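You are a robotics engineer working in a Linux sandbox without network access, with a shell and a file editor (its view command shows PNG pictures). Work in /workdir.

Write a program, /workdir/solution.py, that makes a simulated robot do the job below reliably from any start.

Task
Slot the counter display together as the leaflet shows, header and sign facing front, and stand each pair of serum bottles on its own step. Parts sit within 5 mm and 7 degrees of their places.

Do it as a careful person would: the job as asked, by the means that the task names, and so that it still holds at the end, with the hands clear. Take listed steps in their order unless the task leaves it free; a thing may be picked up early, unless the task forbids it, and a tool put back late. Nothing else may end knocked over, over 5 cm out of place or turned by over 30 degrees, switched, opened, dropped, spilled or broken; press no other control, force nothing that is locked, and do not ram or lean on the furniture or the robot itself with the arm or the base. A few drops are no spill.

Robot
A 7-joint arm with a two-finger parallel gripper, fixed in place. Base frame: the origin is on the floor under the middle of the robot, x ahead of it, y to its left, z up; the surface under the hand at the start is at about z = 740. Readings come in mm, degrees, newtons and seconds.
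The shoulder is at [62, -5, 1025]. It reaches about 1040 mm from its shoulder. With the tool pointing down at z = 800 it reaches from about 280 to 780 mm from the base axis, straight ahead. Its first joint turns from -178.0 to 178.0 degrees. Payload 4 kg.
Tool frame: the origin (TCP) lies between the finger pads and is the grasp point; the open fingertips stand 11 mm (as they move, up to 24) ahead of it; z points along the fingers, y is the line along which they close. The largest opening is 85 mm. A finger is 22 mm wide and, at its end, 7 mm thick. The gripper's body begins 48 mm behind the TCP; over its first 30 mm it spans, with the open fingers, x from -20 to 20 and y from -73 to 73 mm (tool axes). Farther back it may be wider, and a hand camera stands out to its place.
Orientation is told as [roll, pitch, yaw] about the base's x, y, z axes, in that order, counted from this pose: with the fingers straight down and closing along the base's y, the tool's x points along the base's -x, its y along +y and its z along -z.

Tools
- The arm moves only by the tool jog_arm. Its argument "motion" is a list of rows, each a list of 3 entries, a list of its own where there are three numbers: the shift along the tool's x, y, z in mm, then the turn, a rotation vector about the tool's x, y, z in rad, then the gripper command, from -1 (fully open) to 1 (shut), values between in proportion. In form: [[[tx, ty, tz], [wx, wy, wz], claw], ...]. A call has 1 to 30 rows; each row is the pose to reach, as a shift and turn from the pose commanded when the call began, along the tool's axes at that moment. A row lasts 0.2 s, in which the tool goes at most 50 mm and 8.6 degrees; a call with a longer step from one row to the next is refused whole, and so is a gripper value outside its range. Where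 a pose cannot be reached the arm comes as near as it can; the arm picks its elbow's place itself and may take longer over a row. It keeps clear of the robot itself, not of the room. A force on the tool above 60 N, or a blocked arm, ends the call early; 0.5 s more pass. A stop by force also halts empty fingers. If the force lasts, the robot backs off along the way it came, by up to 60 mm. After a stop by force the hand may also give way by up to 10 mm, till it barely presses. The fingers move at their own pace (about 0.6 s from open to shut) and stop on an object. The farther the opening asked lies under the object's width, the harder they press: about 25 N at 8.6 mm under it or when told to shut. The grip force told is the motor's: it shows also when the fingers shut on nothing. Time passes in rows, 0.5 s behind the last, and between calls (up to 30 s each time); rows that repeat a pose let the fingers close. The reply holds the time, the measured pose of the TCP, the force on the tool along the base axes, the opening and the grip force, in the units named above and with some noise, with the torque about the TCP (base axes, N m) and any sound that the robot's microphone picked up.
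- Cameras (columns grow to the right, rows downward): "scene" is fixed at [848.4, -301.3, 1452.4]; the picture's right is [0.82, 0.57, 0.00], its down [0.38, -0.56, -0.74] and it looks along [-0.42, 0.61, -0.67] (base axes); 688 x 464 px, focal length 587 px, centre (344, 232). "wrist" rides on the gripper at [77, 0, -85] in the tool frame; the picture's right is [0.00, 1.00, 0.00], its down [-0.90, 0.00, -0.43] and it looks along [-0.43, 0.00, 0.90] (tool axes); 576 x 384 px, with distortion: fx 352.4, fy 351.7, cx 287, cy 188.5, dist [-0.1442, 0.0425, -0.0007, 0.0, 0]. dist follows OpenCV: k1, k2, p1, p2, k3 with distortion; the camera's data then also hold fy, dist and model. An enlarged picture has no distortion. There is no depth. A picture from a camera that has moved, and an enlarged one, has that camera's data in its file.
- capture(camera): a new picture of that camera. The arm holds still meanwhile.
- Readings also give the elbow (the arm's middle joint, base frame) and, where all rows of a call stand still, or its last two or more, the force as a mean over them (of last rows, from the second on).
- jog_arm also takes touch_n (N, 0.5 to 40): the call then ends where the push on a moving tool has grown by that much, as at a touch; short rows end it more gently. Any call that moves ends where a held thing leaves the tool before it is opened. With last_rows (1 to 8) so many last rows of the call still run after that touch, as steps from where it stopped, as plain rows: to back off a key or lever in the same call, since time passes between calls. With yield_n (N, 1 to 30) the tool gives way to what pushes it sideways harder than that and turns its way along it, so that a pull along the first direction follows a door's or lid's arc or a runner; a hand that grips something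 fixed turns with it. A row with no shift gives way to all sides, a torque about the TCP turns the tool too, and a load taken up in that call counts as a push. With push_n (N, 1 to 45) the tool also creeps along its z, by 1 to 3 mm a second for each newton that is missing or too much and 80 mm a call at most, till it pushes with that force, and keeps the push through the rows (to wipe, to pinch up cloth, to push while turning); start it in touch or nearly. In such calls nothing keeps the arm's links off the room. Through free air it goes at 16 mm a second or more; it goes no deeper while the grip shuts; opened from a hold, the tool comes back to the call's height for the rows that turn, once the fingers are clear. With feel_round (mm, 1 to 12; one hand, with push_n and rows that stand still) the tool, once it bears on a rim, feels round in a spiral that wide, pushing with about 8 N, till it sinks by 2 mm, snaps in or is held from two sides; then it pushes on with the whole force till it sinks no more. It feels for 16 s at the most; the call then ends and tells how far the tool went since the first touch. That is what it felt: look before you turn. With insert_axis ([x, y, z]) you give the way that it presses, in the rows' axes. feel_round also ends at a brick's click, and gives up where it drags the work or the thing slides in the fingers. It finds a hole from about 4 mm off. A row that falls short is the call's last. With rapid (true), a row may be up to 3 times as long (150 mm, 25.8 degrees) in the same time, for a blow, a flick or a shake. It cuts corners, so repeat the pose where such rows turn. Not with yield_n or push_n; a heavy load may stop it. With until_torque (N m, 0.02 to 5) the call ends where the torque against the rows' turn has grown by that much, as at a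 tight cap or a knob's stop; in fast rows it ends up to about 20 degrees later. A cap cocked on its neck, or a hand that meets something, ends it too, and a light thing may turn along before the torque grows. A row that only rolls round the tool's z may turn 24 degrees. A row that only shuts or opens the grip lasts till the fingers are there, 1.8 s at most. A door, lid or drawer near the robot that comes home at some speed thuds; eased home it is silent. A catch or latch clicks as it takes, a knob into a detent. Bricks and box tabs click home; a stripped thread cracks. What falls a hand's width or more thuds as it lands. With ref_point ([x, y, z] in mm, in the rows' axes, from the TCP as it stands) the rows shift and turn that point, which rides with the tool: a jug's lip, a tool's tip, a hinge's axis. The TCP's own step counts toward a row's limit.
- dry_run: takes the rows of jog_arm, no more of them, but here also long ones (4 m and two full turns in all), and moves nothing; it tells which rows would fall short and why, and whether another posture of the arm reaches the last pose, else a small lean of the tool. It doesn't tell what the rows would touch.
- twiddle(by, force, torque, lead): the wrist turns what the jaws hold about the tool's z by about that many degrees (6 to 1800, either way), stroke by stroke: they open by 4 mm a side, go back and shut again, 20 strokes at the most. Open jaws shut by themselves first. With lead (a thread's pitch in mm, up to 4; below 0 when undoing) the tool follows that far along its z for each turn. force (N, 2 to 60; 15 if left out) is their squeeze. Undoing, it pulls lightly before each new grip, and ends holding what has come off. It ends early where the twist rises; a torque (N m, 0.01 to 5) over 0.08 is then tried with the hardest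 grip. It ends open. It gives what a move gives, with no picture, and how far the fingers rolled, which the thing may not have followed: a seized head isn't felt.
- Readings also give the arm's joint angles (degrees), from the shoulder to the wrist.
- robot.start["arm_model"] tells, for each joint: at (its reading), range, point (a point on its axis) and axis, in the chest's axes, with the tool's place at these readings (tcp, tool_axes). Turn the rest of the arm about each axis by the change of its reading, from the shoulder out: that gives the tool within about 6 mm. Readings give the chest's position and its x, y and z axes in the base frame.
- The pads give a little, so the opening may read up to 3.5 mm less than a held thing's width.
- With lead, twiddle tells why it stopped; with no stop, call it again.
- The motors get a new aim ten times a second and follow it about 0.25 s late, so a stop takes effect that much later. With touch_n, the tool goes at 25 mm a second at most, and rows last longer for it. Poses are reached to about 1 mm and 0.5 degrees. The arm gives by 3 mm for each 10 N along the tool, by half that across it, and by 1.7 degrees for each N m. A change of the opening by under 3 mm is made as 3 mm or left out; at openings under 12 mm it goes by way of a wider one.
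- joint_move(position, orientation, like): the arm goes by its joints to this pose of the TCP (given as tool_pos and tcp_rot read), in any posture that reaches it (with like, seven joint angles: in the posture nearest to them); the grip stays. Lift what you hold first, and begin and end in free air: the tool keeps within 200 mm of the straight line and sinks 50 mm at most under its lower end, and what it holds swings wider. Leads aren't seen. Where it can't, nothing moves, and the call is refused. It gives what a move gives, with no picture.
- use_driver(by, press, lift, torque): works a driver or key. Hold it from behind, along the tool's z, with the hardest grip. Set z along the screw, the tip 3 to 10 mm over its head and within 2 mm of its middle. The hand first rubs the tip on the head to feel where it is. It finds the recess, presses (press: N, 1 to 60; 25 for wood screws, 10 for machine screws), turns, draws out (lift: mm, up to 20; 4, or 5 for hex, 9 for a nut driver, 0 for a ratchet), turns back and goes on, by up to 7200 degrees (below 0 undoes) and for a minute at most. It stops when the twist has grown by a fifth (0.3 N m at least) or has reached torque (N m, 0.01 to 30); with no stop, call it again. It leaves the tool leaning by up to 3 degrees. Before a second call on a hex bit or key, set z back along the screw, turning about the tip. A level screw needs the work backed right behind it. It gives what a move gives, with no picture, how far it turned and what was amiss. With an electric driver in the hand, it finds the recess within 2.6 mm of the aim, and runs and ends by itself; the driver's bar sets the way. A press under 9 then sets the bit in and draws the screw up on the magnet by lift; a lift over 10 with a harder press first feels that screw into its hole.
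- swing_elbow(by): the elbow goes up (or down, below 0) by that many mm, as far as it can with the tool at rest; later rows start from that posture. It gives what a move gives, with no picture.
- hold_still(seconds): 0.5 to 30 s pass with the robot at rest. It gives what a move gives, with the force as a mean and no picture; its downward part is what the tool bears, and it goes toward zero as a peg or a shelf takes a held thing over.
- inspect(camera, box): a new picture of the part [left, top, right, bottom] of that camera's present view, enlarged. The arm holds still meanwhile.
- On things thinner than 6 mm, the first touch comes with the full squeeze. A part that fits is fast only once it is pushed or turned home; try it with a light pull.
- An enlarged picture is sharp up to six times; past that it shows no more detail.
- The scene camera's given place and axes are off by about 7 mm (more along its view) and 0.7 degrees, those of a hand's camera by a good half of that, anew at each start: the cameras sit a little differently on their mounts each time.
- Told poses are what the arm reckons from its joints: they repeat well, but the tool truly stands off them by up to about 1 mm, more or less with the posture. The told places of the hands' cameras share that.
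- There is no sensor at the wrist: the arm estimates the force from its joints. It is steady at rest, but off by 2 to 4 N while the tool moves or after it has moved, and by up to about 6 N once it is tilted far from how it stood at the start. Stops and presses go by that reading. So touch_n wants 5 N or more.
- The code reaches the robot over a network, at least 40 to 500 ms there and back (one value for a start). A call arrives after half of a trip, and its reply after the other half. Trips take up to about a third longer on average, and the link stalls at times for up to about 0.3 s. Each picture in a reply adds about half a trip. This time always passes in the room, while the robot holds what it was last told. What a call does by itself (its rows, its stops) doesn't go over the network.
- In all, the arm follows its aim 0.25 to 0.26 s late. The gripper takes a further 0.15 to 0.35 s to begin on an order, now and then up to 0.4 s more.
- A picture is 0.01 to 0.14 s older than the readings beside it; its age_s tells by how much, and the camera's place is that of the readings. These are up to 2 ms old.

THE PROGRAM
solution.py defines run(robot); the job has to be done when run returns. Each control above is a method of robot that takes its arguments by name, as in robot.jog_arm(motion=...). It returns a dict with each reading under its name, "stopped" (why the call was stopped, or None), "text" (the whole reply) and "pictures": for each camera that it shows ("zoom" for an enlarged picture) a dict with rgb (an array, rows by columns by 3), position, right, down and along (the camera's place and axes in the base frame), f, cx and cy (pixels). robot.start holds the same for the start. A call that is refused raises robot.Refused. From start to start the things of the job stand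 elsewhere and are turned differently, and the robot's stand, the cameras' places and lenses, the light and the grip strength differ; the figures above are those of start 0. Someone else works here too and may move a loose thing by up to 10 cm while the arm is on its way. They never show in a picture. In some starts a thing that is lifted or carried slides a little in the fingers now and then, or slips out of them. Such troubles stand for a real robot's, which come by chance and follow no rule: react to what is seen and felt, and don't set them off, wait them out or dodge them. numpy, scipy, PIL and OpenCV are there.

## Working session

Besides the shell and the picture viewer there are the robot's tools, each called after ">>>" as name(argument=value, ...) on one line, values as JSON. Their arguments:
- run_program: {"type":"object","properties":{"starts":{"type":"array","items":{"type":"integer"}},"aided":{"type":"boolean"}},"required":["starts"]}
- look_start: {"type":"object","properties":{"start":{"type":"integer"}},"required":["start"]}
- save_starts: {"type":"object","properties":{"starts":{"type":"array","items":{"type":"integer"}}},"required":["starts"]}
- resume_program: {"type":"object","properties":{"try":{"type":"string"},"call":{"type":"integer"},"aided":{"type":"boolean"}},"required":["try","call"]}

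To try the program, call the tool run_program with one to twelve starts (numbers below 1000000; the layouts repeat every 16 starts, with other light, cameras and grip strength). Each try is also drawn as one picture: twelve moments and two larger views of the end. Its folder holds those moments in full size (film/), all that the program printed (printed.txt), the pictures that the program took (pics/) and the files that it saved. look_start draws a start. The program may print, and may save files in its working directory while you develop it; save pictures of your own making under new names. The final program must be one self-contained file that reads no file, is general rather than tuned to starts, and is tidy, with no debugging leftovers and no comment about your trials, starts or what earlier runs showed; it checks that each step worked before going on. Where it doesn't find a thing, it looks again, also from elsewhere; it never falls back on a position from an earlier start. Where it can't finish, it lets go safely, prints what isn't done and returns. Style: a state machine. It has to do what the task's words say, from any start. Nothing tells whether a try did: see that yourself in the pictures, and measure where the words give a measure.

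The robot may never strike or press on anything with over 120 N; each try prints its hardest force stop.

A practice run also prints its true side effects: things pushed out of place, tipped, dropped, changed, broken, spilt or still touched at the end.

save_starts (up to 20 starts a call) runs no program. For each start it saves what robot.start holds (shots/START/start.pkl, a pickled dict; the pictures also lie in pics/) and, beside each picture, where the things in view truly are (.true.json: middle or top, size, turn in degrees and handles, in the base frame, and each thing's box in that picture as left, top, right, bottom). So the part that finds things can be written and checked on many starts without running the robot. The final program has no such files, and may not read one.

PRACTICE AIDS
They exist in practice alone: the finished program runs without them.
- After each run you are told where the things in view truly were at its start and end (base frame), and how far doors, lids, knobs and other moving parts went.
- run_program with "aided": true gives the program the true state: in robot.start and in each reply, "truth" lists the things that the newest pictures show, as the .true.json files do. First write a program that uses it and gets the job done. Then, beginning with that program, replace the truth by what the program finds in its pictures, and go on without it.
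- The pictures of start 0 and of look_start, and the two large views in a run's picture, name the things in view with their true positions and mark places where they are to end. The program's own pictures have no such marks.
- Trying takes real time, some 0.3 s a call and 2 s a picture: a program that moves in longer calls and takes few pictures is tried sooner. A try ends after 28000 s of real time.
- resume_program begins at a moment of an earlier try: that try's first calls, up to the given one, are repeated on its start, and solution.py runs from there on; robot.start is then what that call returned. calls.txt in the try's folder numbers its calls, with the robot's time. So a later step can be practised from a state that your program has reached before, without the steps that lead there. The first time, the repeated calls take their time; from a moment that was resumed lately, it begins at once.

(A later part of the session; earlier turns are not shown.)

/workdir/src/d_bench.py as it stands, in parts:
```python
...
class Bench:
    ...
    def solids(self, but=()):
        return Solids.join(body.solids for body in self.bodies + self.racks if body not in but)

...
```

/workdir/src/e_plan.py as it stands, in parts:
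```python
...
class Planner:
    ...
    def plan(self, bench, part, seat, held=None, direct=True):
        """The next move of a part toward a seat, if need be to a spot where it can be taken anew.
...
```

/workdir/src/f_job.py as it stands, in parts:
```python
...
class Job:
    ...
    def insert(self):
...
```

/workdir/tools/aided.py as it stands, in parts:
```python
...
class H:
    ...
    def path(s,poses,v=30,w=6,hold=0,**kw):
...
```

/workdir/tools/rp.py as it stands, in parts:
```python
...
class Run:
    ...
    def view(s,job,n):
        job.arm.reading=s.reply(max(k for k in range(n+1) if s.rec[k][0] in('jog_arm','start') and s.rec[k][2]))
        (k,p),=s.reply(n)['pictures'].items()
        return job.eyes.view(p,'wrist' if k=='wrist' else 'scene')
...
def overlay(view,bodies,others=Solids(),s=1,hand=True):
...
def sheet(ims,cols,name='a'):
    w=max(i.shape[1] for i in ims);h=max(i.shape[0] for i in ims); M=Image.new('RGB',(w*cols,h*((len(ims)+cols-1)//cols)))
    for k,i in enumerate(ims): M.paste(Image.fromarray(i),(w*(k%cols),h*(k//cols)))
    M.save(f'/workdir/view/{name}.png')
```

>>> run_program(starts=[212,213,214,215,216,217,218,219,220,221], aided=true)

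```text
start 212: the program ran to its end; ended at 343 s after 193 calls; force stops 0; side effects: none; picture: runs/030_start212/film.png
truly, at the start (base frame, mm): display side middle [383.0, 468.0, 824.0], turned -45.0 degrees; display side middle [341.0, 511.0, 824.0], turned -45.0 degrees; display step middle [783.0, 288.0, 763.0], turned -45.0 degrees; serum bottle middle [503.0, 256.0, 782.0], turned -175.0 degrees; serum bottle middle [376.0, 362.0, 782.0], turned -95.0 degrees; display step middle [726.0, 231.0, 763.0], turned -45.0 degrees; serum bottle middle [581.0, 157.0, 782.0], turned 30.0 degrees; serum bottle middle [458.0, 280.0, 782.0], turned -45.0 degrees; display step middle [670.0, 175.0, 763.0], turned -45.0 degrees; serum bottle middle [417.0, 321.0, 782.0], turned -70.0 degrees; serum bottle middle [540.0, 198.0, 782.0], turned 5.0 degrees; display header middle [433.0, 645.0, 800.0], turned -45.0 degrees; display sign middle [277.0, 581.0, 769.0], turned -45.0 degrees; display work board middle [528.0, 387.0, 750.0], turned -45.0 degrees; display plinth middle [557.0, 416.0, 761.0], turned -45.0 degrees
truly, at the end (base frame, mm): display side middle [616.0, 373.0, 830.0], turned -44.0 degrees; display side middle [516.0, 472.0, 830.0], turned -45.0 degrees; display step middle [597.0, 455.0, 867.0], turned -45.0 degrees; serum bottle middle [504.0, 256.0, 782.0], turned -175.0 degrees; serum bottle middle [376.0, 362.0, 782.0], turned -95.0 degrees; display step middle [561.0, 416.0, 837.0], turned -45.0 degrees; serum bottle middle [581.0, 157.0, 782.0], turned 30.0 degrees; serum bottle middle [458.0, 280.0, 782.0], turned -45.0 degrees; display step middle [523.0, 378.0, 807.0], turned -45.0 degrees; serum bottle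 middle [417.0, 321.0, 782.0], turned -70.0 degrees; serum bottle middle [540.0, 198.0, 782.0], turned 5.0 degrees; display header middle [394.0, 610.0, 763.0], turned -46.0 degrees; display sign middle [277.0, 581.0, 769.0], turned -45.0 degrees; display work board middle [528.0, 387.0, 750.0], turned -45.0 degrees; display plinth middle [559.0, 416.0, 761.0], turned -45.0 degrees
Stopped: too many looks for a way to take the header
Not done: header, left purple bottle, right purple bottle, left yellow bottle, right yellow bottle, left pink bottle, right pink bottle, sign

start 213: the program ran to its end; ended at 302 s after 191 calls; force stops 0; side effects: none; picture: runs/030_start213/film.png
truly, at the start (base frame, mm): display side middle [313.0, 468.0, 824.0], turned -45.0 degrees; display side middle [270.0, 511.0, 824.0], turned -45.0 degrees; display step middle [712.0, 288.0, 763.0], turned -45.0 degrees; serum bottle middle [429.0, 239.0, 782.0], turned -20.0 degrees; serum bottle middle [305.0, 362.0, 782.0], turned -95.0 degrees; display step middle [655.0, 231.0, 763.0], turned -45.0 degrees; serum bottle middle [491.0, 149.0, 782.0], turned 39.0 degrees; serum bottle middle [387.0, 280.0, 782.0], turned -45.0 degrees; display step middle [590.0, 201.0, 763.0], turned 137.0 degrees; serum bottle middle [346.0, 321.0, 782.0], turned -70.0 degrees; serum bottle middle [470.0, 198.0, 782.0], turned 5.0 degrees; display header middle [362.0, 645.0, 800.0], turned -45.0 degrees; display sign middle [206.0, 581.0, 769.0], turned -45.0 degrees; display plinth middle [486.0, 416.0, 761.0], turned -45.0 degrees; display work board middle [458.0, 387.0, 750.0], turned -45.0 degrees; display leaflet middle [704.0, 595.0, 873.0], turned -33.0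 degrees
truly, at the end (base frame, mm): display side middle [544.0, 374.0, 830.0], turned -45.0 degrees; display side middle [444.0, 473.0, 830.0], turned -45.0 degrees; display step middle [526.0, 454.0, 867.0], turned -45.0 degrees; serum bottle middle [428.0, 239.0, 782.0], turned -20.0 degrees; serum bottle middle [305.0, 361.0, 782.0], turned -95.0 degrees; display step middle [488.0, 417.0, 837.0], turned -45.0 degrees; serum bottle middle [491.0, 149.0, 782.0], turned 39.0 degrees; serum bottle middle [387.0, 280.0, 782.0], turned -45.0 degrees; display step middle [450.0, 380.0, 807.0], turned 135.0 degrees; serum bottle middle [346.0, 320.0, 782.0], turned -70.0 degrees; serum bottle middle [469.0, 198.0, 782.0], turned 5.0 degrees; display header middle [550.0, 480.0, 913.0], turned -45.0 degrees; display sign middle [206.0, 580.0, 769.0], turned -45.0 degrees; display plinth middle [487.0, 416.0, 761.0], turned -45.0 degrees; display work board middle [457.0, 386.0, 750.0], turned -45.0 degrees; display leaflet middle [704.0, 595.0, 873.0], turned -33.0 degrees
Not done: left purple bottle, right purple bottle, left yellow bottle, right yellow bottle, left pink bottle, right pink bottle, sign

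start 214: the program ran to its end; ended at 246 s after 165 calls; force stops 0; side effects: none; picture: runs/030_start214/film.png
truly, at the start (base frame, mm): display side middle [313.0, 468.0, 824.0], turned -45.0 degrees; display side middle [270.0, 511.0, 824.0], turned -45.0 degrees; display step middle [712.0, 288.0, 763.0], turned -45.0 degrees; serum bottle middle [429.0, 239.0, 782.0], turned -20.0 degrees; serum bottle middle [305.0, 362.0, 782.0], turned -95.0 degrees; display step middle [655.0, 231.0, 763.0], turned -45.0 degrees; serum bottle middle [499.0, 141.0, 782.0], turned 105.0 degrees; serum bottle middle [387.0, 280.0, 782.0], turned -45.0 degrees; display step middle [599.0, 175.0, 763.0], turned -45.0 degrees; serum bottle middle [346.0, 321.0, 782.0], turned -70.0 degrees; serum bottle middle [470.0, 198.0, 782.0], turned 5.0 degrees; display header middle [362.0, 645.0, 800.0], turned -45.0 degrees; display sign middle [206.0, 581.0, 769.0], turned -45.0 degrees; display work board middle [458.0, 387.0, 750.0], turned -45.0 degrees; display plinth middle [486.0, 416.0, 761.0], turned -45.0 degrees
truly, at the end (base frame, mm): display side middle [544.0, 373.0, 830.0], turned -45.0 degrees; display side middle [444.0, 472.0, 830.0], turned -45.0 degrees; display step middle [525.0, 454.0, 867.0], turned -45.0 degrees; serum bottle middle [428.0, 239.0, 782.0], turned -20.0 degrees; serum bottle middle [305.0, 362.0, 782.0], turned -95.0 degrees; display step middle [488.0, 417.0, 837.0], turned -44.0 degrees; serum bottle middle [499.0, 141.0, 782.0], turned 105.0 degrees; serum bottle middle [387.0, 280.0, 782.0], turned -45.0 degrees; display step middle [451.0, 379.0, 807.0], turned -44.0 degrees; serum bottle middle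 [346.0, 321.0, 782.0], turned -70.0 degrees; serum bottle middle [469.0, 198.0, 782.0], turned 5.0 degrees; display header middle [550.0, 479.0, 912.0], turned -44.0 degrees; display sign middle [206.0, 581.0, 769.0], turned -45.0 degrees; display work board middle [457.0, 387.0, 750.0], turned -45.0 degrees; display plinth middle [487.0, 416.0, 761.0], turned -45.0 degrees
Not done: left purple bottle, right purple bottle, left yellow bottle, right yellow bottle, left pink bottle, right pink bottle, sign

start 215: the program ran to its end; ended at 347 s after 192 calls; force stops 0; side effects: none; picture: runs/030_start215/film.png
truly, at the start (base frame, mm): display side middle [313.0, 468.0, 824.0], turned -45.0 degrees; display side middle [270.0, 511.0, 824.0], turned -45.0 degrees; display step middle [739.0, 286.0, 763.0], turned -32.0 degrees; serum bottle middle [429.0, 239.0, 782.0], turned -20.0 degrees; serum bottle middle [284.0, 385.0, 782.0], turned 146.0 degrees; display step middle [655.0, 231.0, 763.0], turned -45.0 degrees; serum bottle middle [511.0, 157.0, 782.0], turned 30.0 degrees; serum bottle middle [387.0, 280.0, 782.0], turned -45.0 degrees; display step middle [599.0, 175.0, 763.0], turned -45.0 degrees; serum bottle middle [346.0, 321.0, 782.0], turned -70.0 degrees; serum bottle middle [470.0, 198.0, 782.0], turned 5.0 degrees; display header middle [362.0, 645.0, 800.0], turned -45.0 degrees; display sign middle [206.0, 581.0, 769.0], turned -45.0 degrees; display work board middle [458.0, 387.0, 750.0], turned -45.0 degrees; display plinth middle [486.0, 416.0, 761.0], turned -45.0 degrees
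truly, at the end (base frame, mm): display side middle [543.0, 375.0, 830.0], turned -45.0 degrees; display side middle [444.0, 475.0, 830.0], turned -45.0 degrees; display step middle [525.0, 457.0, 867.0], turned 135.0 degrees; serum bottle middle [428.0, 239.0, 782.0], turned -20.0 degrees; serum bottle middle [284.0, 384.0, 782.0], turned 146.0 degrees; display step middle [488.0, 420.0, 837.0], turned -45.0 degrees; serum bottle middle [510.0, 157.0, 782.0], turned 30.0 degrees; serum bottle middle [387.0, 280.0, 782.0], turned -45.0 degrees; display step middle [450.0, 382.0, 807.0], turned -45.0 degrees; serum bottle middle [346.0, 321.0, 782.0], turned -70.0 degrees; serum bottle middle [469.0, 198.0, 782.0], turned 5.0 degrees; display header middle [550.0, 481.0, 912.0], turned -45.0 degrees; display sign middle [206.0, 581.0, 769.0], turned -45.0 degrees; display plinth middle [487.0, 418.0, 761.0], turned -45.0 degrees; display work board middle [457.0, 387.0, 750.0], turned -45.0 degrees; display leaflet middle [661.0, 625.0, 873.0], turned -43.0 degrees
Not done: left purple bottle, right purple bottle, left yellow bottle, right yellow bottle, left pink bottle, right pink bottle, sign

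start 216: the program ran to its end; ended at 305 s after 193 calls; force stops 0; side effects: none; picture: runs/030_start216/film.png
truly, at the start (base frame, mm): display side middle [383.0, 468.0, 824.0], turned -45.0 degrees; display side middle [341.0, 511.0, 824.0], turned -45.0 degrees; display step middle [783.0, 288.0, 763.0], turned -45.0 degrees; serum bottle middle [499.0, 239.0, 782.0], turned -20.0 degrees; serum bottle middle [376.0, 362.0, 782.0], turned -95.0 degrees; display step middle [726.0, 231.0, 763.0], turned -45.0 degrees; serum bottle middle [581.0, 157.0, 782.0], turned 30.0 degrees; serum bottle middle [458.0, 280.0, 782.0], turned -45.0 degrees; display step middle [670.0, 175.0, 763.0], turned -45.0 degrees; serum bottle middle [417.0, 321.0, 782.0], turned -70.0 degrees; serum bottle middle [540.0, 198.0, 782.0], turned 5.0 degrees; display header middle [433.0, 645.0, 800.0], turned -45.0 degrees; display sign middle [277.0, 581.0, 769.0], turned -45.0 degrees; display work board middle [528.0, 387.0, 750.0], turned -45.0 degrees; display plinth middle [557.0, 416.0, 761.0], turned -45.0 degrees
truly, at the end (base frame, mm): display side middle [615.0, 373.0, 830.0], turned -45.0 degrees; display side middle [516.0, 472.0, 830.0], turned -45.0 degrees; display step middle [596.0, 454.0, 867.0], turned -45.0 degrees; serum bottle middle [499.0, 239.0, 782.0], turned -20.0 degrees; serum bottle middle [376.0, 362.0, 782.0], turned -95.0 degrees; display step middle [558.0, 416.0, 837.0], turned -45.0 degrees; serum bottle middle [581.0, 157.0, 782.0], turned 30.0 degrees; serum bottle middle [458.0, 280.0, 782.0], turned -45.0 degrees; display step middle [522.0, 378.0, 807.0], turned -45.0 degrees; serum bottle middle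 [417.0, 321.0, 782.0], turned -70.0 degrees; serum bottle middle [540.0, 198.0, 782.0], turned 5.0 degrees; display header middle [394.0, 610.0, 763.0], turned -44.0 degrees; display sign middle [277.0, 581.0, 769.0], turned -45.0 degrees; display work board middle [528.0, 387.0, 750.0], turned -45.0 degrees; display plinth middle [558.0, 416.0, 761.0], turned -45.0 degrees
Stopped: too many looks for a way to take the header
Not done: header, left purple bottle, right purple bottle, left yellow bottle, right yellow bottle, left pink bottle, right pink bottle, sign

start 217: the program ran to its end; ended at 384 s after 216 calls; force stops 0; side effects: none; picture: runs/030_start217/film.png
truly, at the start (base frame, mm): display side middle [348.0, 503.0, 824.0], turned -45.0 degrees; display side middle [305.0, 546.0, 824.0], turned -45.0 degrees; display step middle [747.0, 323.0, 763.0], turned -45.0 degrees; serum bottle middle [464.0, 274.0, 782.0], turned -20.0 degrees; serum bottle middle [341.0, 397.0, 782.0], turned -95.0 degrees; display step middle [691.0, 267.0, 763.0], turned -45.0 degrees; serum bottle middle [546.0, 192.0, 782.0], turned 30.0 degrees; serum bottle middle [423.0, 315.0, 782.0], turned -45.0 degrees; display step middle [634.0, 210.0, 763.0], turned -45.0 degrees; serum bottle middle [397.0, 351.0, 782.0], turned -71.0 degrees; serum bottle middle [505.0, 233.0, 782.0], turned 5.0 degrees; display header middle [397.0, 680.0, 800.0], turned -45.0 degrees; display sign middle [242.0, 617.0, 769.0], turned -45.0 degrees
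truly, at the end (base frame, mm): display side middle [580.0, 408.0, 830.0], turned -45.0 degrees; display side middle [480.0, 507.0, 830.0], turned -45.0 degrees; display step middle [561.0, 490.0, 867.0], turned -45.0 degrees; serum bottle middle [464.0, 274.0, 782.0], turned -20.0 degrees; serum bottle middle [341.0, 397.0, 782.0], turned -95.0 degrees; display step middle [524.0, 452.0, 837.0], turned -45.0 degrees; serum bottle middle [546.0, 192.0, 782.0], turned 30.0 degrees; serum bottle middle [423.0, 315.0, 782.0], turned -45.0 degrees; display step middle [486.0, 414.0, 807.0], turned -44.0 degrees; serum bottle middle [397.0, 351.0, 782.0], turned -71.0 degrees; serum bottle middle [505.0, 233.0, 782.0], turned 5.0 degrees; display header middle [586.0, 514.0, 912.0], turned -45.0 degrees; display sign middle [242.0, 617.0, 769.0], turned -45.0 degrees; display plinth middle [522.0, 451.0, 761.0], turned -45.0 degrees; display work board middle [493.0, 422.0, 750.0], turned -45.0 degrees; display leaflet middle [731.0, 576.0, 873.0], turned -44.0 degrees
Not done: left purple bottle, right purple bottle, left yellow bottle, right yellow bottle, left pink bottle, right pink bottle, sign

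start 218: the program ran to its end; ended at 353 s after 241 calls; force stops 0; side effects: none; picture: runs/030_start218/film.png
truly, at the start (base frame, mm): display side middle [454.0, 468.0, 824.0], turned -45.0 degrees; display side middle [412.0, 511.0, 824.0], turned -45.0 degrees; display step middle [853.0, 288.0, 763.0], turned -45.0 degrees; serum bottle middle [570.0, 239.0, 782.0], turned -20.0 degrees; serum bottle middle [436.0, 355.0, 782.0], turned 142.0 degrees; display step middle [797.0, 231.0, 763.0], turned -45.0 degrees; serum bottle middle [652.0, 157.0, 782.0], turned 30.0 degrees; serum bottle middle [529.0, 280.0, 782.0], turned -45.0 degrees; display step middle [740.0, 175.0, 763.0], turned -45.0 degrees; serum bottle middle [488.0, 321.0, 782.0], turned -70.0 degrees; serum bottle middle [611.0, 198.0, 782.0], turned 5.0 degrees; display header middle [503.0, 645.0, 800.0], turned -45.0 degrees; display sign middle [348.0, 581.0, 769.0], turned -45.0 degrees
truly, at the end (base frame, mm): display side middle [683.0, 368.0, 830.0], turned -45.0 degrees; display side middle [584.0, 467.0, 830.0], turned -45.0 degrees; display step middle [666.0, 449.0, 867.0], turned -45.0 degrees; serum bottle middle [570.0, 236.0, 782.0], turned -20.0 degrees; serum bottle middle [435.0, 351.0, 782.0], turned 142.0 degrees; display step middle [628.0, 412.0, 837.0], turned -45.0 degrees; serum bottle middle [652.0, 154.0, 782.0], turned 30.0 degrees; serum bottle middle [529.0, 276.0, 782.0], turned -45.0 degrees; display step middle [590.0, 374.0, 807.0], turned -44.0 degrees; serum bottle middle [488.0, 317.0, 782.0], turned -70.0 degrees; serum bottle middle [611.0, 195.0, 782.0], turned 5.0 degrees; display header middle [481.0,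 487.0, 771.0], turned 15.0 degrees; display sign middle [503.0, 639.0, 769.0], turned -45.0 degrees; display plinth middle [628.0, 412.0, 761.0], turned -45.0 degrees; display work board middle [599.0, 383.0, 750.0], turned -45.0 degrees
Stopped: too many looks for a way to take the header
Not done: header, left purple bottle, right purple bottle, left yellow bottle, right yellow bottle, left pink bottle, right pink bottle, sign

start 219: the program ran to its end; ended at 517 s after 256 calls; force stops 0; side effects: none; picture: runs/030_start219/film.png
truly, at the start (base frame, mm): display side middle [313.0, 468.0, 824.0], turned -45.0 degrees; display side middle [270.0, 511.0, 824.0], turned -45.0 degrees; display step middle [712.0, 288.0, 763.0], turned -45.0 degrees; serum bottle middle [429.0, 239.0, 782.0], turned -20.0 degrees; serum bottle middle [280.0, 369.0, 782.0], turned 105.0 degrees; display step middle [655.0, 231.0, 763.0], turned -45.0 degrees; serum bottle middle [511.0, 157.0, 782.0], turned 30.0 degrees; serum bottle middle [385.0, 287.0, 782.0], turned 91.0 degrees; display step middle [599.0, 175.0, 763.0], turned -45.0 degrees; serum bottle middle [346.0, 321.0, 782.0], turned -70.0 degrees; serum bottle middle [470.0, 198.0, 782.0], turned 5.0 degrees; display header middle [362.0, 645.0, 800.0], turned -45.0 degrees; display sign middle [206.0, 581.0, 769.0], turned -45.0 degrees
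truly, at the end (base frame, mm): display side middle [545.0, 373.0, 830.0], turned -45.0 degrees; display side middle [446.0, 472.0, 830.0], turned -45.0 degrees; display step middle [527.0, 454.0, 867.0], turned -45.0 degrees; serum bottle middle [429.0, 239.0, 782.0], turned -20.0 degrees; serum bottle middle [280.0, 369.0, 782.0], turned 105.0 degrees; display step middle [489.0, 417.0, 837.0], turned -45.0 degrees; serum bottle middle [511.0, 157.0, 782.0], turned 30.0 degrees; serum bottle middle [385.0, 287.0, 782.0], turned 91.0 degrees; display step middle [452.0, 379.0, 807.0], turned -45.0 degrees; serum bottle middle [347.0, 321.0, 782.0], turned -70.0 degrees; serum bottle middle [470.0, 198.0, 782.0], turned 5.0 degrees; display header middle [483.0, 631.0, 787.0], turned -36.0 degrees; display sign middle [207.0, 581.0, 769.0], turned -45.0 degrees; display work board middle [458.0, 387.0, 750.0], turned -45.0 degrees; display plinth middle [488.0, 415.0, 761.0], turned -45.0 degrees
Stopped: too many looks for a way to take the header
Not done: header, left purple bottle, right purple bottle, left yellow bottle, right yellow bottle, left pink bottle, right pink bottle, sign

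start 220: the program ran to its end; ended at 455 s after 212 calls; force stops 0; side effects: none; picture: runs/030_start220/film.png
truly, at the start (base frame, mm): display side middle [419.0, 433.0, 824.0], turned -45.0 degrees; display side middle [376.0, 475.0, 824.0], turned -45.0 degrees; display step middle [818.0, 252.0, 763.0], turned -45.0 degrees; serum bottle middle [549.0, 211.0, 782.0], turned 156.0 degrees; serum bottle middle [419.0, 337.0, 782.0], turned -121.0 degrees; display step middle [762.0, 196.0, 763.0], turned -45.0 degrees; serum bottle middle [640.0, 124.0, 782.0], turned -106.0 degrees; serum bottle middle [494.0, 245.0, 782.0], turned -45.0 degrees; display step middle [705.0, 139.0, 763.0], turned -45.0 degrees; serum bottle middle [453.0, 286.0, 782.0], turned -70.0 degrees; serum bottle middle [576.0, 163.0, 782.0], turned 5.0 degrees; display header middle [468.0, 610.0, 800.0], turned -45.0 degrees; display sign middle [313.0, 546.0, 769.0], turned -45.0 degrees; display work board middle [564.0, 351.0, 750.0], turned -45.0 degrees; display plinth middle [593.0, 380.0, 761.0], turned -45.0 degrees
truly, at the end (base frame, mm): display side middle [650.0, 341.0, 830.0], turned -45.0 degrees; display side middle [551.0, 441.0, 830.0], turned -45.0 degrees; display step middle [871.0, 240.0, 763.0], turned -49.0 degrees; serum bottle middle [549.0, 211.0, 782.0], turned 156.0 degrees; serum bottle middle [419.0, 337.0, 782.0], turned -121.0 degrees; display step middle [595.0, 385.0, 837.0], turned -45.0 degrees; serum bottle middle [640.0, 124.0, 782.0], turned -106.0 degrees; serum bottle middle [494.0, 245.0, 782.0], turned -45.0 degrees; display step middle [557.0, 348.0, 807.0], turned -45.0 degrees; serum bottle middle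 [453.0, 286.0, 782.0], turned -70.0 degrees; serum bottle middle [576.0, 163.0, 782.0], turned 5.0 degrees; display header middle [468.0, 610.0, 800.0], turned -45.0 degrees; display sign middle [313.0, 546.0, 769.0], turned -45.0 degrees; display plinth middle [593.0, 384.0, 761.0], turned -45.0 degrees; display work board middle [564.0, 351.0, 750.0], turned -45.0 degrees
Stopped: too many looks for a way to take the top step
Not done: top step, header, left purple bottle, right purple bottle, left yellow bottle, right yellow bottle, left pink bottle, right pink bottle, sign

start 221: the program ran to its end; ended at 357 s after 196 calls; force stops 0; side effects: none; picture: runs/030_start221/film.png
truly, at the start (base frame, mm): display side middle [206.0, 503.0, 824.0], turned -45.0 degrees; display side middle [164.0, 546.0, 824.0], turned -45.0 degrees; display step middle [606.0, 323.0, 763.0], turned -45.0 degrees; serum bottle middle [341.0, 281.0, 782.0], turned 108.0 degrees; serum bottle middle [199.0, 397.0, 782.0], turned -95.0 degrees; display step middle [549.0, 267.0, 763.0], turned -45.0 degrees; serum bottle middle [404.0, 192.0, 782.0], turned 30.0 degrees; serum bottle middle [282.0, 330.0, 782.0], turned -7.0 degrees; display step middle [493.0, 210.0, 763.0], turned -45.0 degrees; serum bottle middle [248.0, 375.0, 782.0], turned 91.0 degrees; serum bottle middle [363.0, 233.0, 782.0], turned 5.0 degrees; display header middle [256.0, 680.0, 800.0], turned -45.0 degrees; display sign middle [100.0, 617.0, 769.0], turned -45.0 degrees; display plinth middle [380.0, 451.0, 761.0], turned -45.0 degrees; display work board middle [351.0, 422.0, 750.0], turned -45.0 degrees
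truly, at the end (base frame, mm): display side middle [438.0, 408.0, 830.0], turned -45.0 degrees; display side middle [339.0, 507.0, 830.0], turned -45.0 degrees; display step middle [420.0, 489.0, 867.0], turned 135.0 degrees; serum bottle middle [341.0, 281.0, 782.0], turned 108.0 degrees; serum bottle middle [199.0, 397.0, 782.0], turned -95.0 degrees; display step middle [383.0, 452.0, 837.0], turned 135.0 degrees; serum bottle middle [404.0, 192.0, 782.0], turned 30.0 degrees; serum bottle middle [282.0, 330.0, 782.0], turned -7.0 degrees; display step middle [345.0, 414.0, 807.0], turned 135.0 degrees; serum bottle middle [248.0, 375.0, 782.0], turned 91.0 degrees; serum bottle middle [363.0, 233.0, 782.0], turned 5.0 degrees; display header middle [445.0, 514.0, 913.0], turned -45.0 degrees; display sign middle [100.0, 617.0, 769.0], turned -45.0 degrees; display plinth middle [382.0, 451.0, 761.0], turned -45.0 degrees; display work board middle [351.0, 422.0, 750.0], turned -45.0 degrees; display leaflet middle [616.0, 611.0, 873.0], turned -53.0 degrees
Not done: left purple bottle, right purple bottle, left yellow bottle, right yellow bottle, left pink bottle, right pink bottle, sign
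```

```bash
cd /workdir; python tools/lg.py 030 9 | grep -v "END\|carry>EXC\|recover>search\|choose>search\|^Not done" | cut -c1-170
```

```text
== 030_start212 layout 4 342s Stopped: too many looks for a way to take the header
   header          DROP header share 0.07 at [-251.   73.   99.]
   header       157 277s search>choose missing [] head(-252.2 22.4 14.2)t90 err(-0.6 -0.1 -1.7) tilt 0/0 cpu12
   header       166 305s search>choose missing [] head(-252.2 22.3 14.6)t90 err(-1.1 -0.0 -1.2) tilt 0/0
   header       175 324s search>choose missing [] head(-251.9 22.2 14.9)t90 err(-1.2 -0.1 -0.7) tilt 0/0
== 030_start213 layout 5 296s Not done: left purple bottle, right purple bottle, left yellow bottle, right yellow bottle, left pink bottle, right pink bottle, sign
   middle step  105 163s aim>insert slip(0.5 1.2 6.8 -0.2 -0.1 -0.1) fit 805/0.91 err(1.2 -1.3 -1.5) tilt 0/1 | base fit 2331/0.97 err(0.7 -0.4 -1.4) tilt 0/0
   header          DROP header share 0.00 at [-250.   74.   84.]
   header       156 246s search>choose missing []  err(0.8 -0.8 -1.7) tilt 0/0 cpu14
   header       178 286s aim>insert slip(1.5 -1.0 15.9 -0.1 -0.1 -0.1) fit 1570/0.97 err(1.5 -0.9 -2.0) tilt 2/1 | base fit 3017/0.97 err(0.5 -1.0 -1.4) tilt 0/0
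== 030_start214 layout 6 246s Not done: left purple bottle, right purple bottle, left yellow bottle, right yellow bottle, left pink bottle, right pink bottle, sign
   header          DROP header share 0.93 at [ -4.  90. 255.]
   header       156 246s search>choose missing []  err(-0.4 -1.9 0.2) tilt 0/0 cpu14
== 030_start215 layout 7 341s Not done: left purple bottle, right purple bottle, left yellow bottle, right yellow bottle, left pink bottle, right pink bottle, sign
   header          DROP header share 0.09 at [-248.   75.   99.]
   header       157 284s search>choose missing []  err(-1.4 -2.1 -1.5) tilt 0/0 cpu15
== 030_start216 layout 8 304s Stopped: too many looks for a way to take the header
   header          DROP header share 0.17 at [-250.   75.  142.]
   header          ! 155 None ['heard: thud'] F [0.3, 0.3, -0.8] w 12.0
   header       157 244s search>choose missing [] head(-252.8 22.5 13.9)t90 err(0.4 -0.0 -1.8) tilt 0/0 cpu12
   header       166 270s search>choose missing [] head(-253.0 22.6 14.7)t90 err(-0.1 0.1 -1.1) tilt 0/0
   header       175 287s search>choose missing [] head(-252.6 22.2 14.6)t90 err(0.0 -0.2 -0.9) tilt 0/0
== 030_start217 layout 9 378s Not done: left purple bottle, right purple bottle, left yellow bottle, right yellow bottle, left pink bottle, right pink bottle, sign
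   right side   33 83s aim>insert slip(2.3 0.1 5.3 0.3 -0.3 0.2) fit 1118/0.94 err(-0.5 0.6 -0.1) tilt 0/0 | base fit 1053/0.98 err(0.3 0.6 -1.1) tilt 0/0
   left side    57 117s aim>insert slip(-1.8 0.2 4.9 0.3 3.2 0.2) fit 1131/0.90 err(0.3 0.6 -0.7) tilt 4/4 | base fit 2606/0.97 err(0.4 0.3 -1.2) tilt 0/0
   middle step  105 188s aim>insert slip(0.6 -0.5 4.9 0.2 -0.0 0.1) fit 828/0.92 err(0.9 0.7 -1.5) tilt 0/0 | base fit 1470/0.97 err(0.7 0.3 -1.1) tilt 0/0
   header          DROP header share 0.00 at [-251.   74.   83.]
   header       156 282s search>choose missing [] head(-250.6 79.4 51.9)t6 err(0.4 0.3 -1.8) tilt 0/0 cpu13
   header       165 282s choose>approach header cost 8.3 to '' lean 5.75 0.0 tilt 31 30 w6 at(-160.2 -85.4 52.5)t0
== 030_start218 layout 10 353s Stopped: too many looks for a way to take the header
   middle step  105 153s aim>insert slip(-0.3 0.4 4.0 -2.5 -0.0 -0.3) fit 711/0.93 err(1.5 -0.5 -0.7) tilt 3/4 | base fit 2643/0.96 err(1.1 -0.3 -1.3) tilt 0/0
   top step     116 164s choose>approach top step cost 11.5 to '' lean 14.25 0.0 tilt 10 10 w44 at(250.0 -90.9 14.5)t0
   top step     129 182s aim>insert slip(-1.2 0.6 8.2 -0.2 -0.4 0.6) fit 640/0.70 err(1.1 1.8 -0.9) tilt 0/10 | base fit 138/0.95 err(0.8 -0.5 0.6) tilt 0/0
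   header       164 219s choose>approach header cost 10.6 to '' lean 8.25 0.0 tilt 0 0 w6 at(-160.0 -85.6 52.5)t0
   header          DROP header share 0.64 at [-207.  -36.  104.]
   header       180 262s search>choose missing [] head(-154.0 -53.2 22.2)t85 err(0.9 -0.5 -0.8) tilt 0/0 cpu12
   sign         189 262s choose>approach sign cost 9.6 to '' lean 0.0 0.0 tilt 30 30 w80 at(-250.0 74.7 21.0)t0
== 030_start219 layout 11 515s Stopped: too many looks for a way to take the header
   right side   42 88s verify>choose misfit(4.7 3.3 -3.5) 0.9 fit 1189/0.87 err(5.0 5.5 -4.6) tilt 1/0
   header          DROP header share 0.57 at [-167.   83.  253.]
   header       180 329s search>choose missing ['header']  err(0.7 1.7 -1.2) tilt 0/0 cpu35
   header       199 391s search>choose missing ['header']  err(0.7 1.7 -1.4) tilt 0/0 cpu34
   header       218 451s search>choose missing ['header']  err(0.7 1.7 -1.1) tilt 0/0 cpu36
== 030_start220 layout 12 454s Stopped: too many looks for a way to take the top step
   left side    59 112s insert>aim stops [] left 37.0 F(0.7 -0.8 -1.8) probes 7
   top step        ! 131 stopped in row 1: the arm was blocked (hand on something outside); the [] F [-0.7, -0.7, 3.5] w 63.1
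   top step     125 209s grasp>EXC w 61.6
   top step     136 256s search>choose missing ['step']  err(-1.0 1.5 -0.8) tilt 0/0 cpu44
   top step     155 326s search>choose missing ['step']  err(-1.1 1.4 -0.7) tilt 0/0 cpu39
   top step     174 392s search>choose missing ['step']  err(-1.1 1.5 -1.0) tilt 0/0 cpu36
== 030_start221 layout 13 351s Not done: left purple bottle, right purple bottle, left yellow bottle, right yellow bottle, left pink bottle, right pink bottle, sign
   header          DROP header share 0.71 at [-108.   85.  252.]
   header       160 297s search>choose missing [] head(-505.3 96.0 89.2)t90 err(-0.5 -0.3 -0.9) tilt 0/0 cpu9
```

```bash
cd /workdir; sed -n '/^12[0-9] /,/^155 /p' runs/030_start220/log.txt | cut -c1-200; grep -A12 "^30 \|^32 \|^33 " runs/030_start219/log.txt | cut -c1-180 | head -14; tail -12 runs/030_start221/log.txt | cut -c1-200; cat > /tmp/a.py <<'E'
import sys; sys.path.insert(0,'tools')
from rp import *
r=Run('030_start220')
print([(q[0],q[1]) for q in r.snaps if 115<q[0]<140])
for n in range(118,138):
    k,a,rep=r.rec[n]
    print(n,k,rep.get('tool_pos'),rep.get('width'),[ (np.round(t['centre']),t['turn_deg'] if 'turn_deg' in t else '') for t in rep.get('truth',[]) if 'step' in t['name'] and t['centre'][2]<790])
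c=[q[0] for q in r.snaps if q[1]=='approach' and q[0]<130][-1]
job=r.job(c,'approach'); part=job.plan.part
n=[n for n in range(c,c+6) if r.rec[n][0]=='capture'][0]
vs=[r.view(job,n),r.view(job,n+1)]
ims=[overlay(v,[part],job.bench.solids([part])) for v in vs]
job=r.job(136,'search')
ims+=[overlay(r.view(job,n),[]) for n in range(137,156) if r.rec[n][0] in('capture','inspect')][:7]
sheet(ims,3)
E
python /tmp/a.py
```

```text
121 187s choose>approach top step cost 5.1 to 'top step' lean 7.25 1.0 tilt 10 10 w44
121 194s approach>grasp  fit 1085/0.99 err(-1.4 1.7 -0.3) tilt 0/0
   ! 131 stopped in row 1: the arm was blocked (hand on something outside); the [] F [-0.7, -0.7, 3.5] w 63.1
125 209s grasp>EXC w 61.6
134 213s recover>search 
136 256s search>choose missing ['step']  err(-1.0 1.5 -0.8) tilt 0/0 cpu44
155 256s choose>search 
33 76s aim>insert slip(-0.1 -0.1 0.2 0.4 -0.2 0.1) fit 1127/0.94 err(-0.0 0.6 -0.1) tilt 1/0 | base fit 1025/1.00 err(0.9 1.2 -1.1) tilt 0/0
35 84s insert>release stops [] left 0.7 F(-1.9 -1.0 7.6) probes 7
42 88s verify>choose misfit(4.7 3.3 -3.5) 0.9 fit 1189/0.87 err(5.0 5.5 -4.6) tilt 1/0
44 88s choose>approach right side cost 0.2 to 'right side' lean 0.0 0.0 tilt 1 0 w6
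44 92s approach>grasp  fit 1176/0.96 err(0.5 2.7 0.1) tilt 0/0
48 102s grasp>lift w 6.1
57 105s aim>insert slip(0.0 0.5 -0.9 0.4 -0.7 0.2) fit 1132/0.94 err(-0.5 1.7 0.6) tilt 1/0 | base fit 1034/0.98 err(0.4 2.6 -1.1) tilt 0/0
59 113s insert>release stops [1.6] left 1.6 F(0.7 0.5 2.8) probes 7
66 116s verify>choose misfit(0.3 0.1 1.0) 0.0 fit 1246/0.95 err(0.1 2.0 -0.1) tilt 0/0
68 116s choose>approach left side cost 0.3 to 'left side' lean 0.0 0.0 tilt 0 0 w6
68 123s approach>grasp  fit 1115/0.96 err(0.7 0.9 -0.3) tilt 0/0
72 133s grasp>lift w 6.1
81 138s aim>insert slip(0.3 -0.5 -0.3 0.3 -0.3 0.1) fit 1106/0.90 err(0.1 1.9 0.5) tilt 0/0 | base fit 2462/0.98 err(0.3 1.8 -0.9) tilt 0/0
148 270s grasp>lift w 6.1
   DROP header share 0.71 at [-108.   85.  252.]
156 276s carry>EXC 
158 280s recover>search 
160 297s search>choose missing [] head(-505.3 96.0 89.2)t90 err(-0.5 -0.3 -0.9) tilt 0/0 cpu9
169 297s choose>approach header cost 7.0 to 'header' lean 3.5 0.0 tilt 65 25 w6
169 317s approach>grasp  fit 1180/0.90 err(-0.7 -1.1 -0.6) tilt 90/90
173 327s grasp>lift w 6.1
183 339s aim>insert slip(1.2 -1.1 0.0 -0.1 -0.1 0.0) fit 1438/0.98 err(-0.6 -0.7 -1.5) tilt 1/1 | base fit 2590/0.97 err(-0.5 -0.7 -0.9) tilt 0/0
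185 347s insert>release stops [] left 0.4 F(0.8 -1.1 4.0) probes 7
192 351s verify>choose misfit(-0.3 0.9 0.8) 0.2 fit 1353/0.99 err(-0.6 -0.6 -1.7) tilt 0/0
194 351s choose>approach left purple bottle cost 0.1 to 'left purple bottle' lean 0.0 0.0 tilt 0 0 w26
[(117, 'release'), (119, 'verify'), (121, 'choose'), (121, 'approach'), (125, 'grasp'), (134, 'recover'), (136, 'search')]
118 jog_arm [593.7, 385.9, 850.0] 55.2 [(array([818., 252., 763.]), '')]
119 jog_arm [593.3, 385.7, 899.2] 55.2 [(array([818., 252., 763.]), '')]
120 capture None None [(array([818., 252., 763.]), '')]
121 inspect None None [(array([818., 252., 763.]), '')]
122 jog_arm [593.4, 385.8, 899.4] 62.0 [(array([818., 252., 763.]), '')]
123 jog_arm [784.1, 273.3, 830.6] 62.0 [(array([818., 252., 763.]), '')]
124 capture None None [(array([818., 252., 763.]), '')]
125 inspect None None [(array([818., 252., 763.]), '')]
126 jog_arm [785.7, 272.7, 818.9] 62.0 [(array([818., 252., 763.]), '')]
127 jog_arm [796.0, 275.5, 792.1] 62.9 [(array([859., 234., 765.]), '')]
128 jog_arm [796.4, 275.3, 790.7] 64.0 [(array([858., 233., 763.]), '')]
129 jog_arm [796.6, 275.2, 790.3] 64.8 [(array([858., 233., 763.]), '')]
130 jog_arm [795.3, 273.9, 790.3] 65.7 [(array([858., 233., 763.]), '')]
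131 jog_arm [799.1, 276.5, 790.6] 63.1 [(array([859., 232., 764.]), '')]
132 jog_arm [802.3, 276.8, 802.0] 0.0 [(array([871., 239., 763.]), '')]
133 jog_arm [802.9, 277.1, 801.7] 61.6 [(array([871., 240., 763.]), '')]
134 jog_arm [786.8, 276.7, 836.3] 61.6 [(array([871., 240., 763.]), '')]
135 jog_arm [787.2, 276.5, 836.4] 61.6 [(array([871., 240., 763.]), '')]
136 jog_arm [787.2, 276.4, 867.1] 61.6 [(array([871., 240., 763.]), '')]
137 jog_arm [643.3, 159.0, 1076.7] 61.6 [(array([871., 240., 763.]), '')]
```

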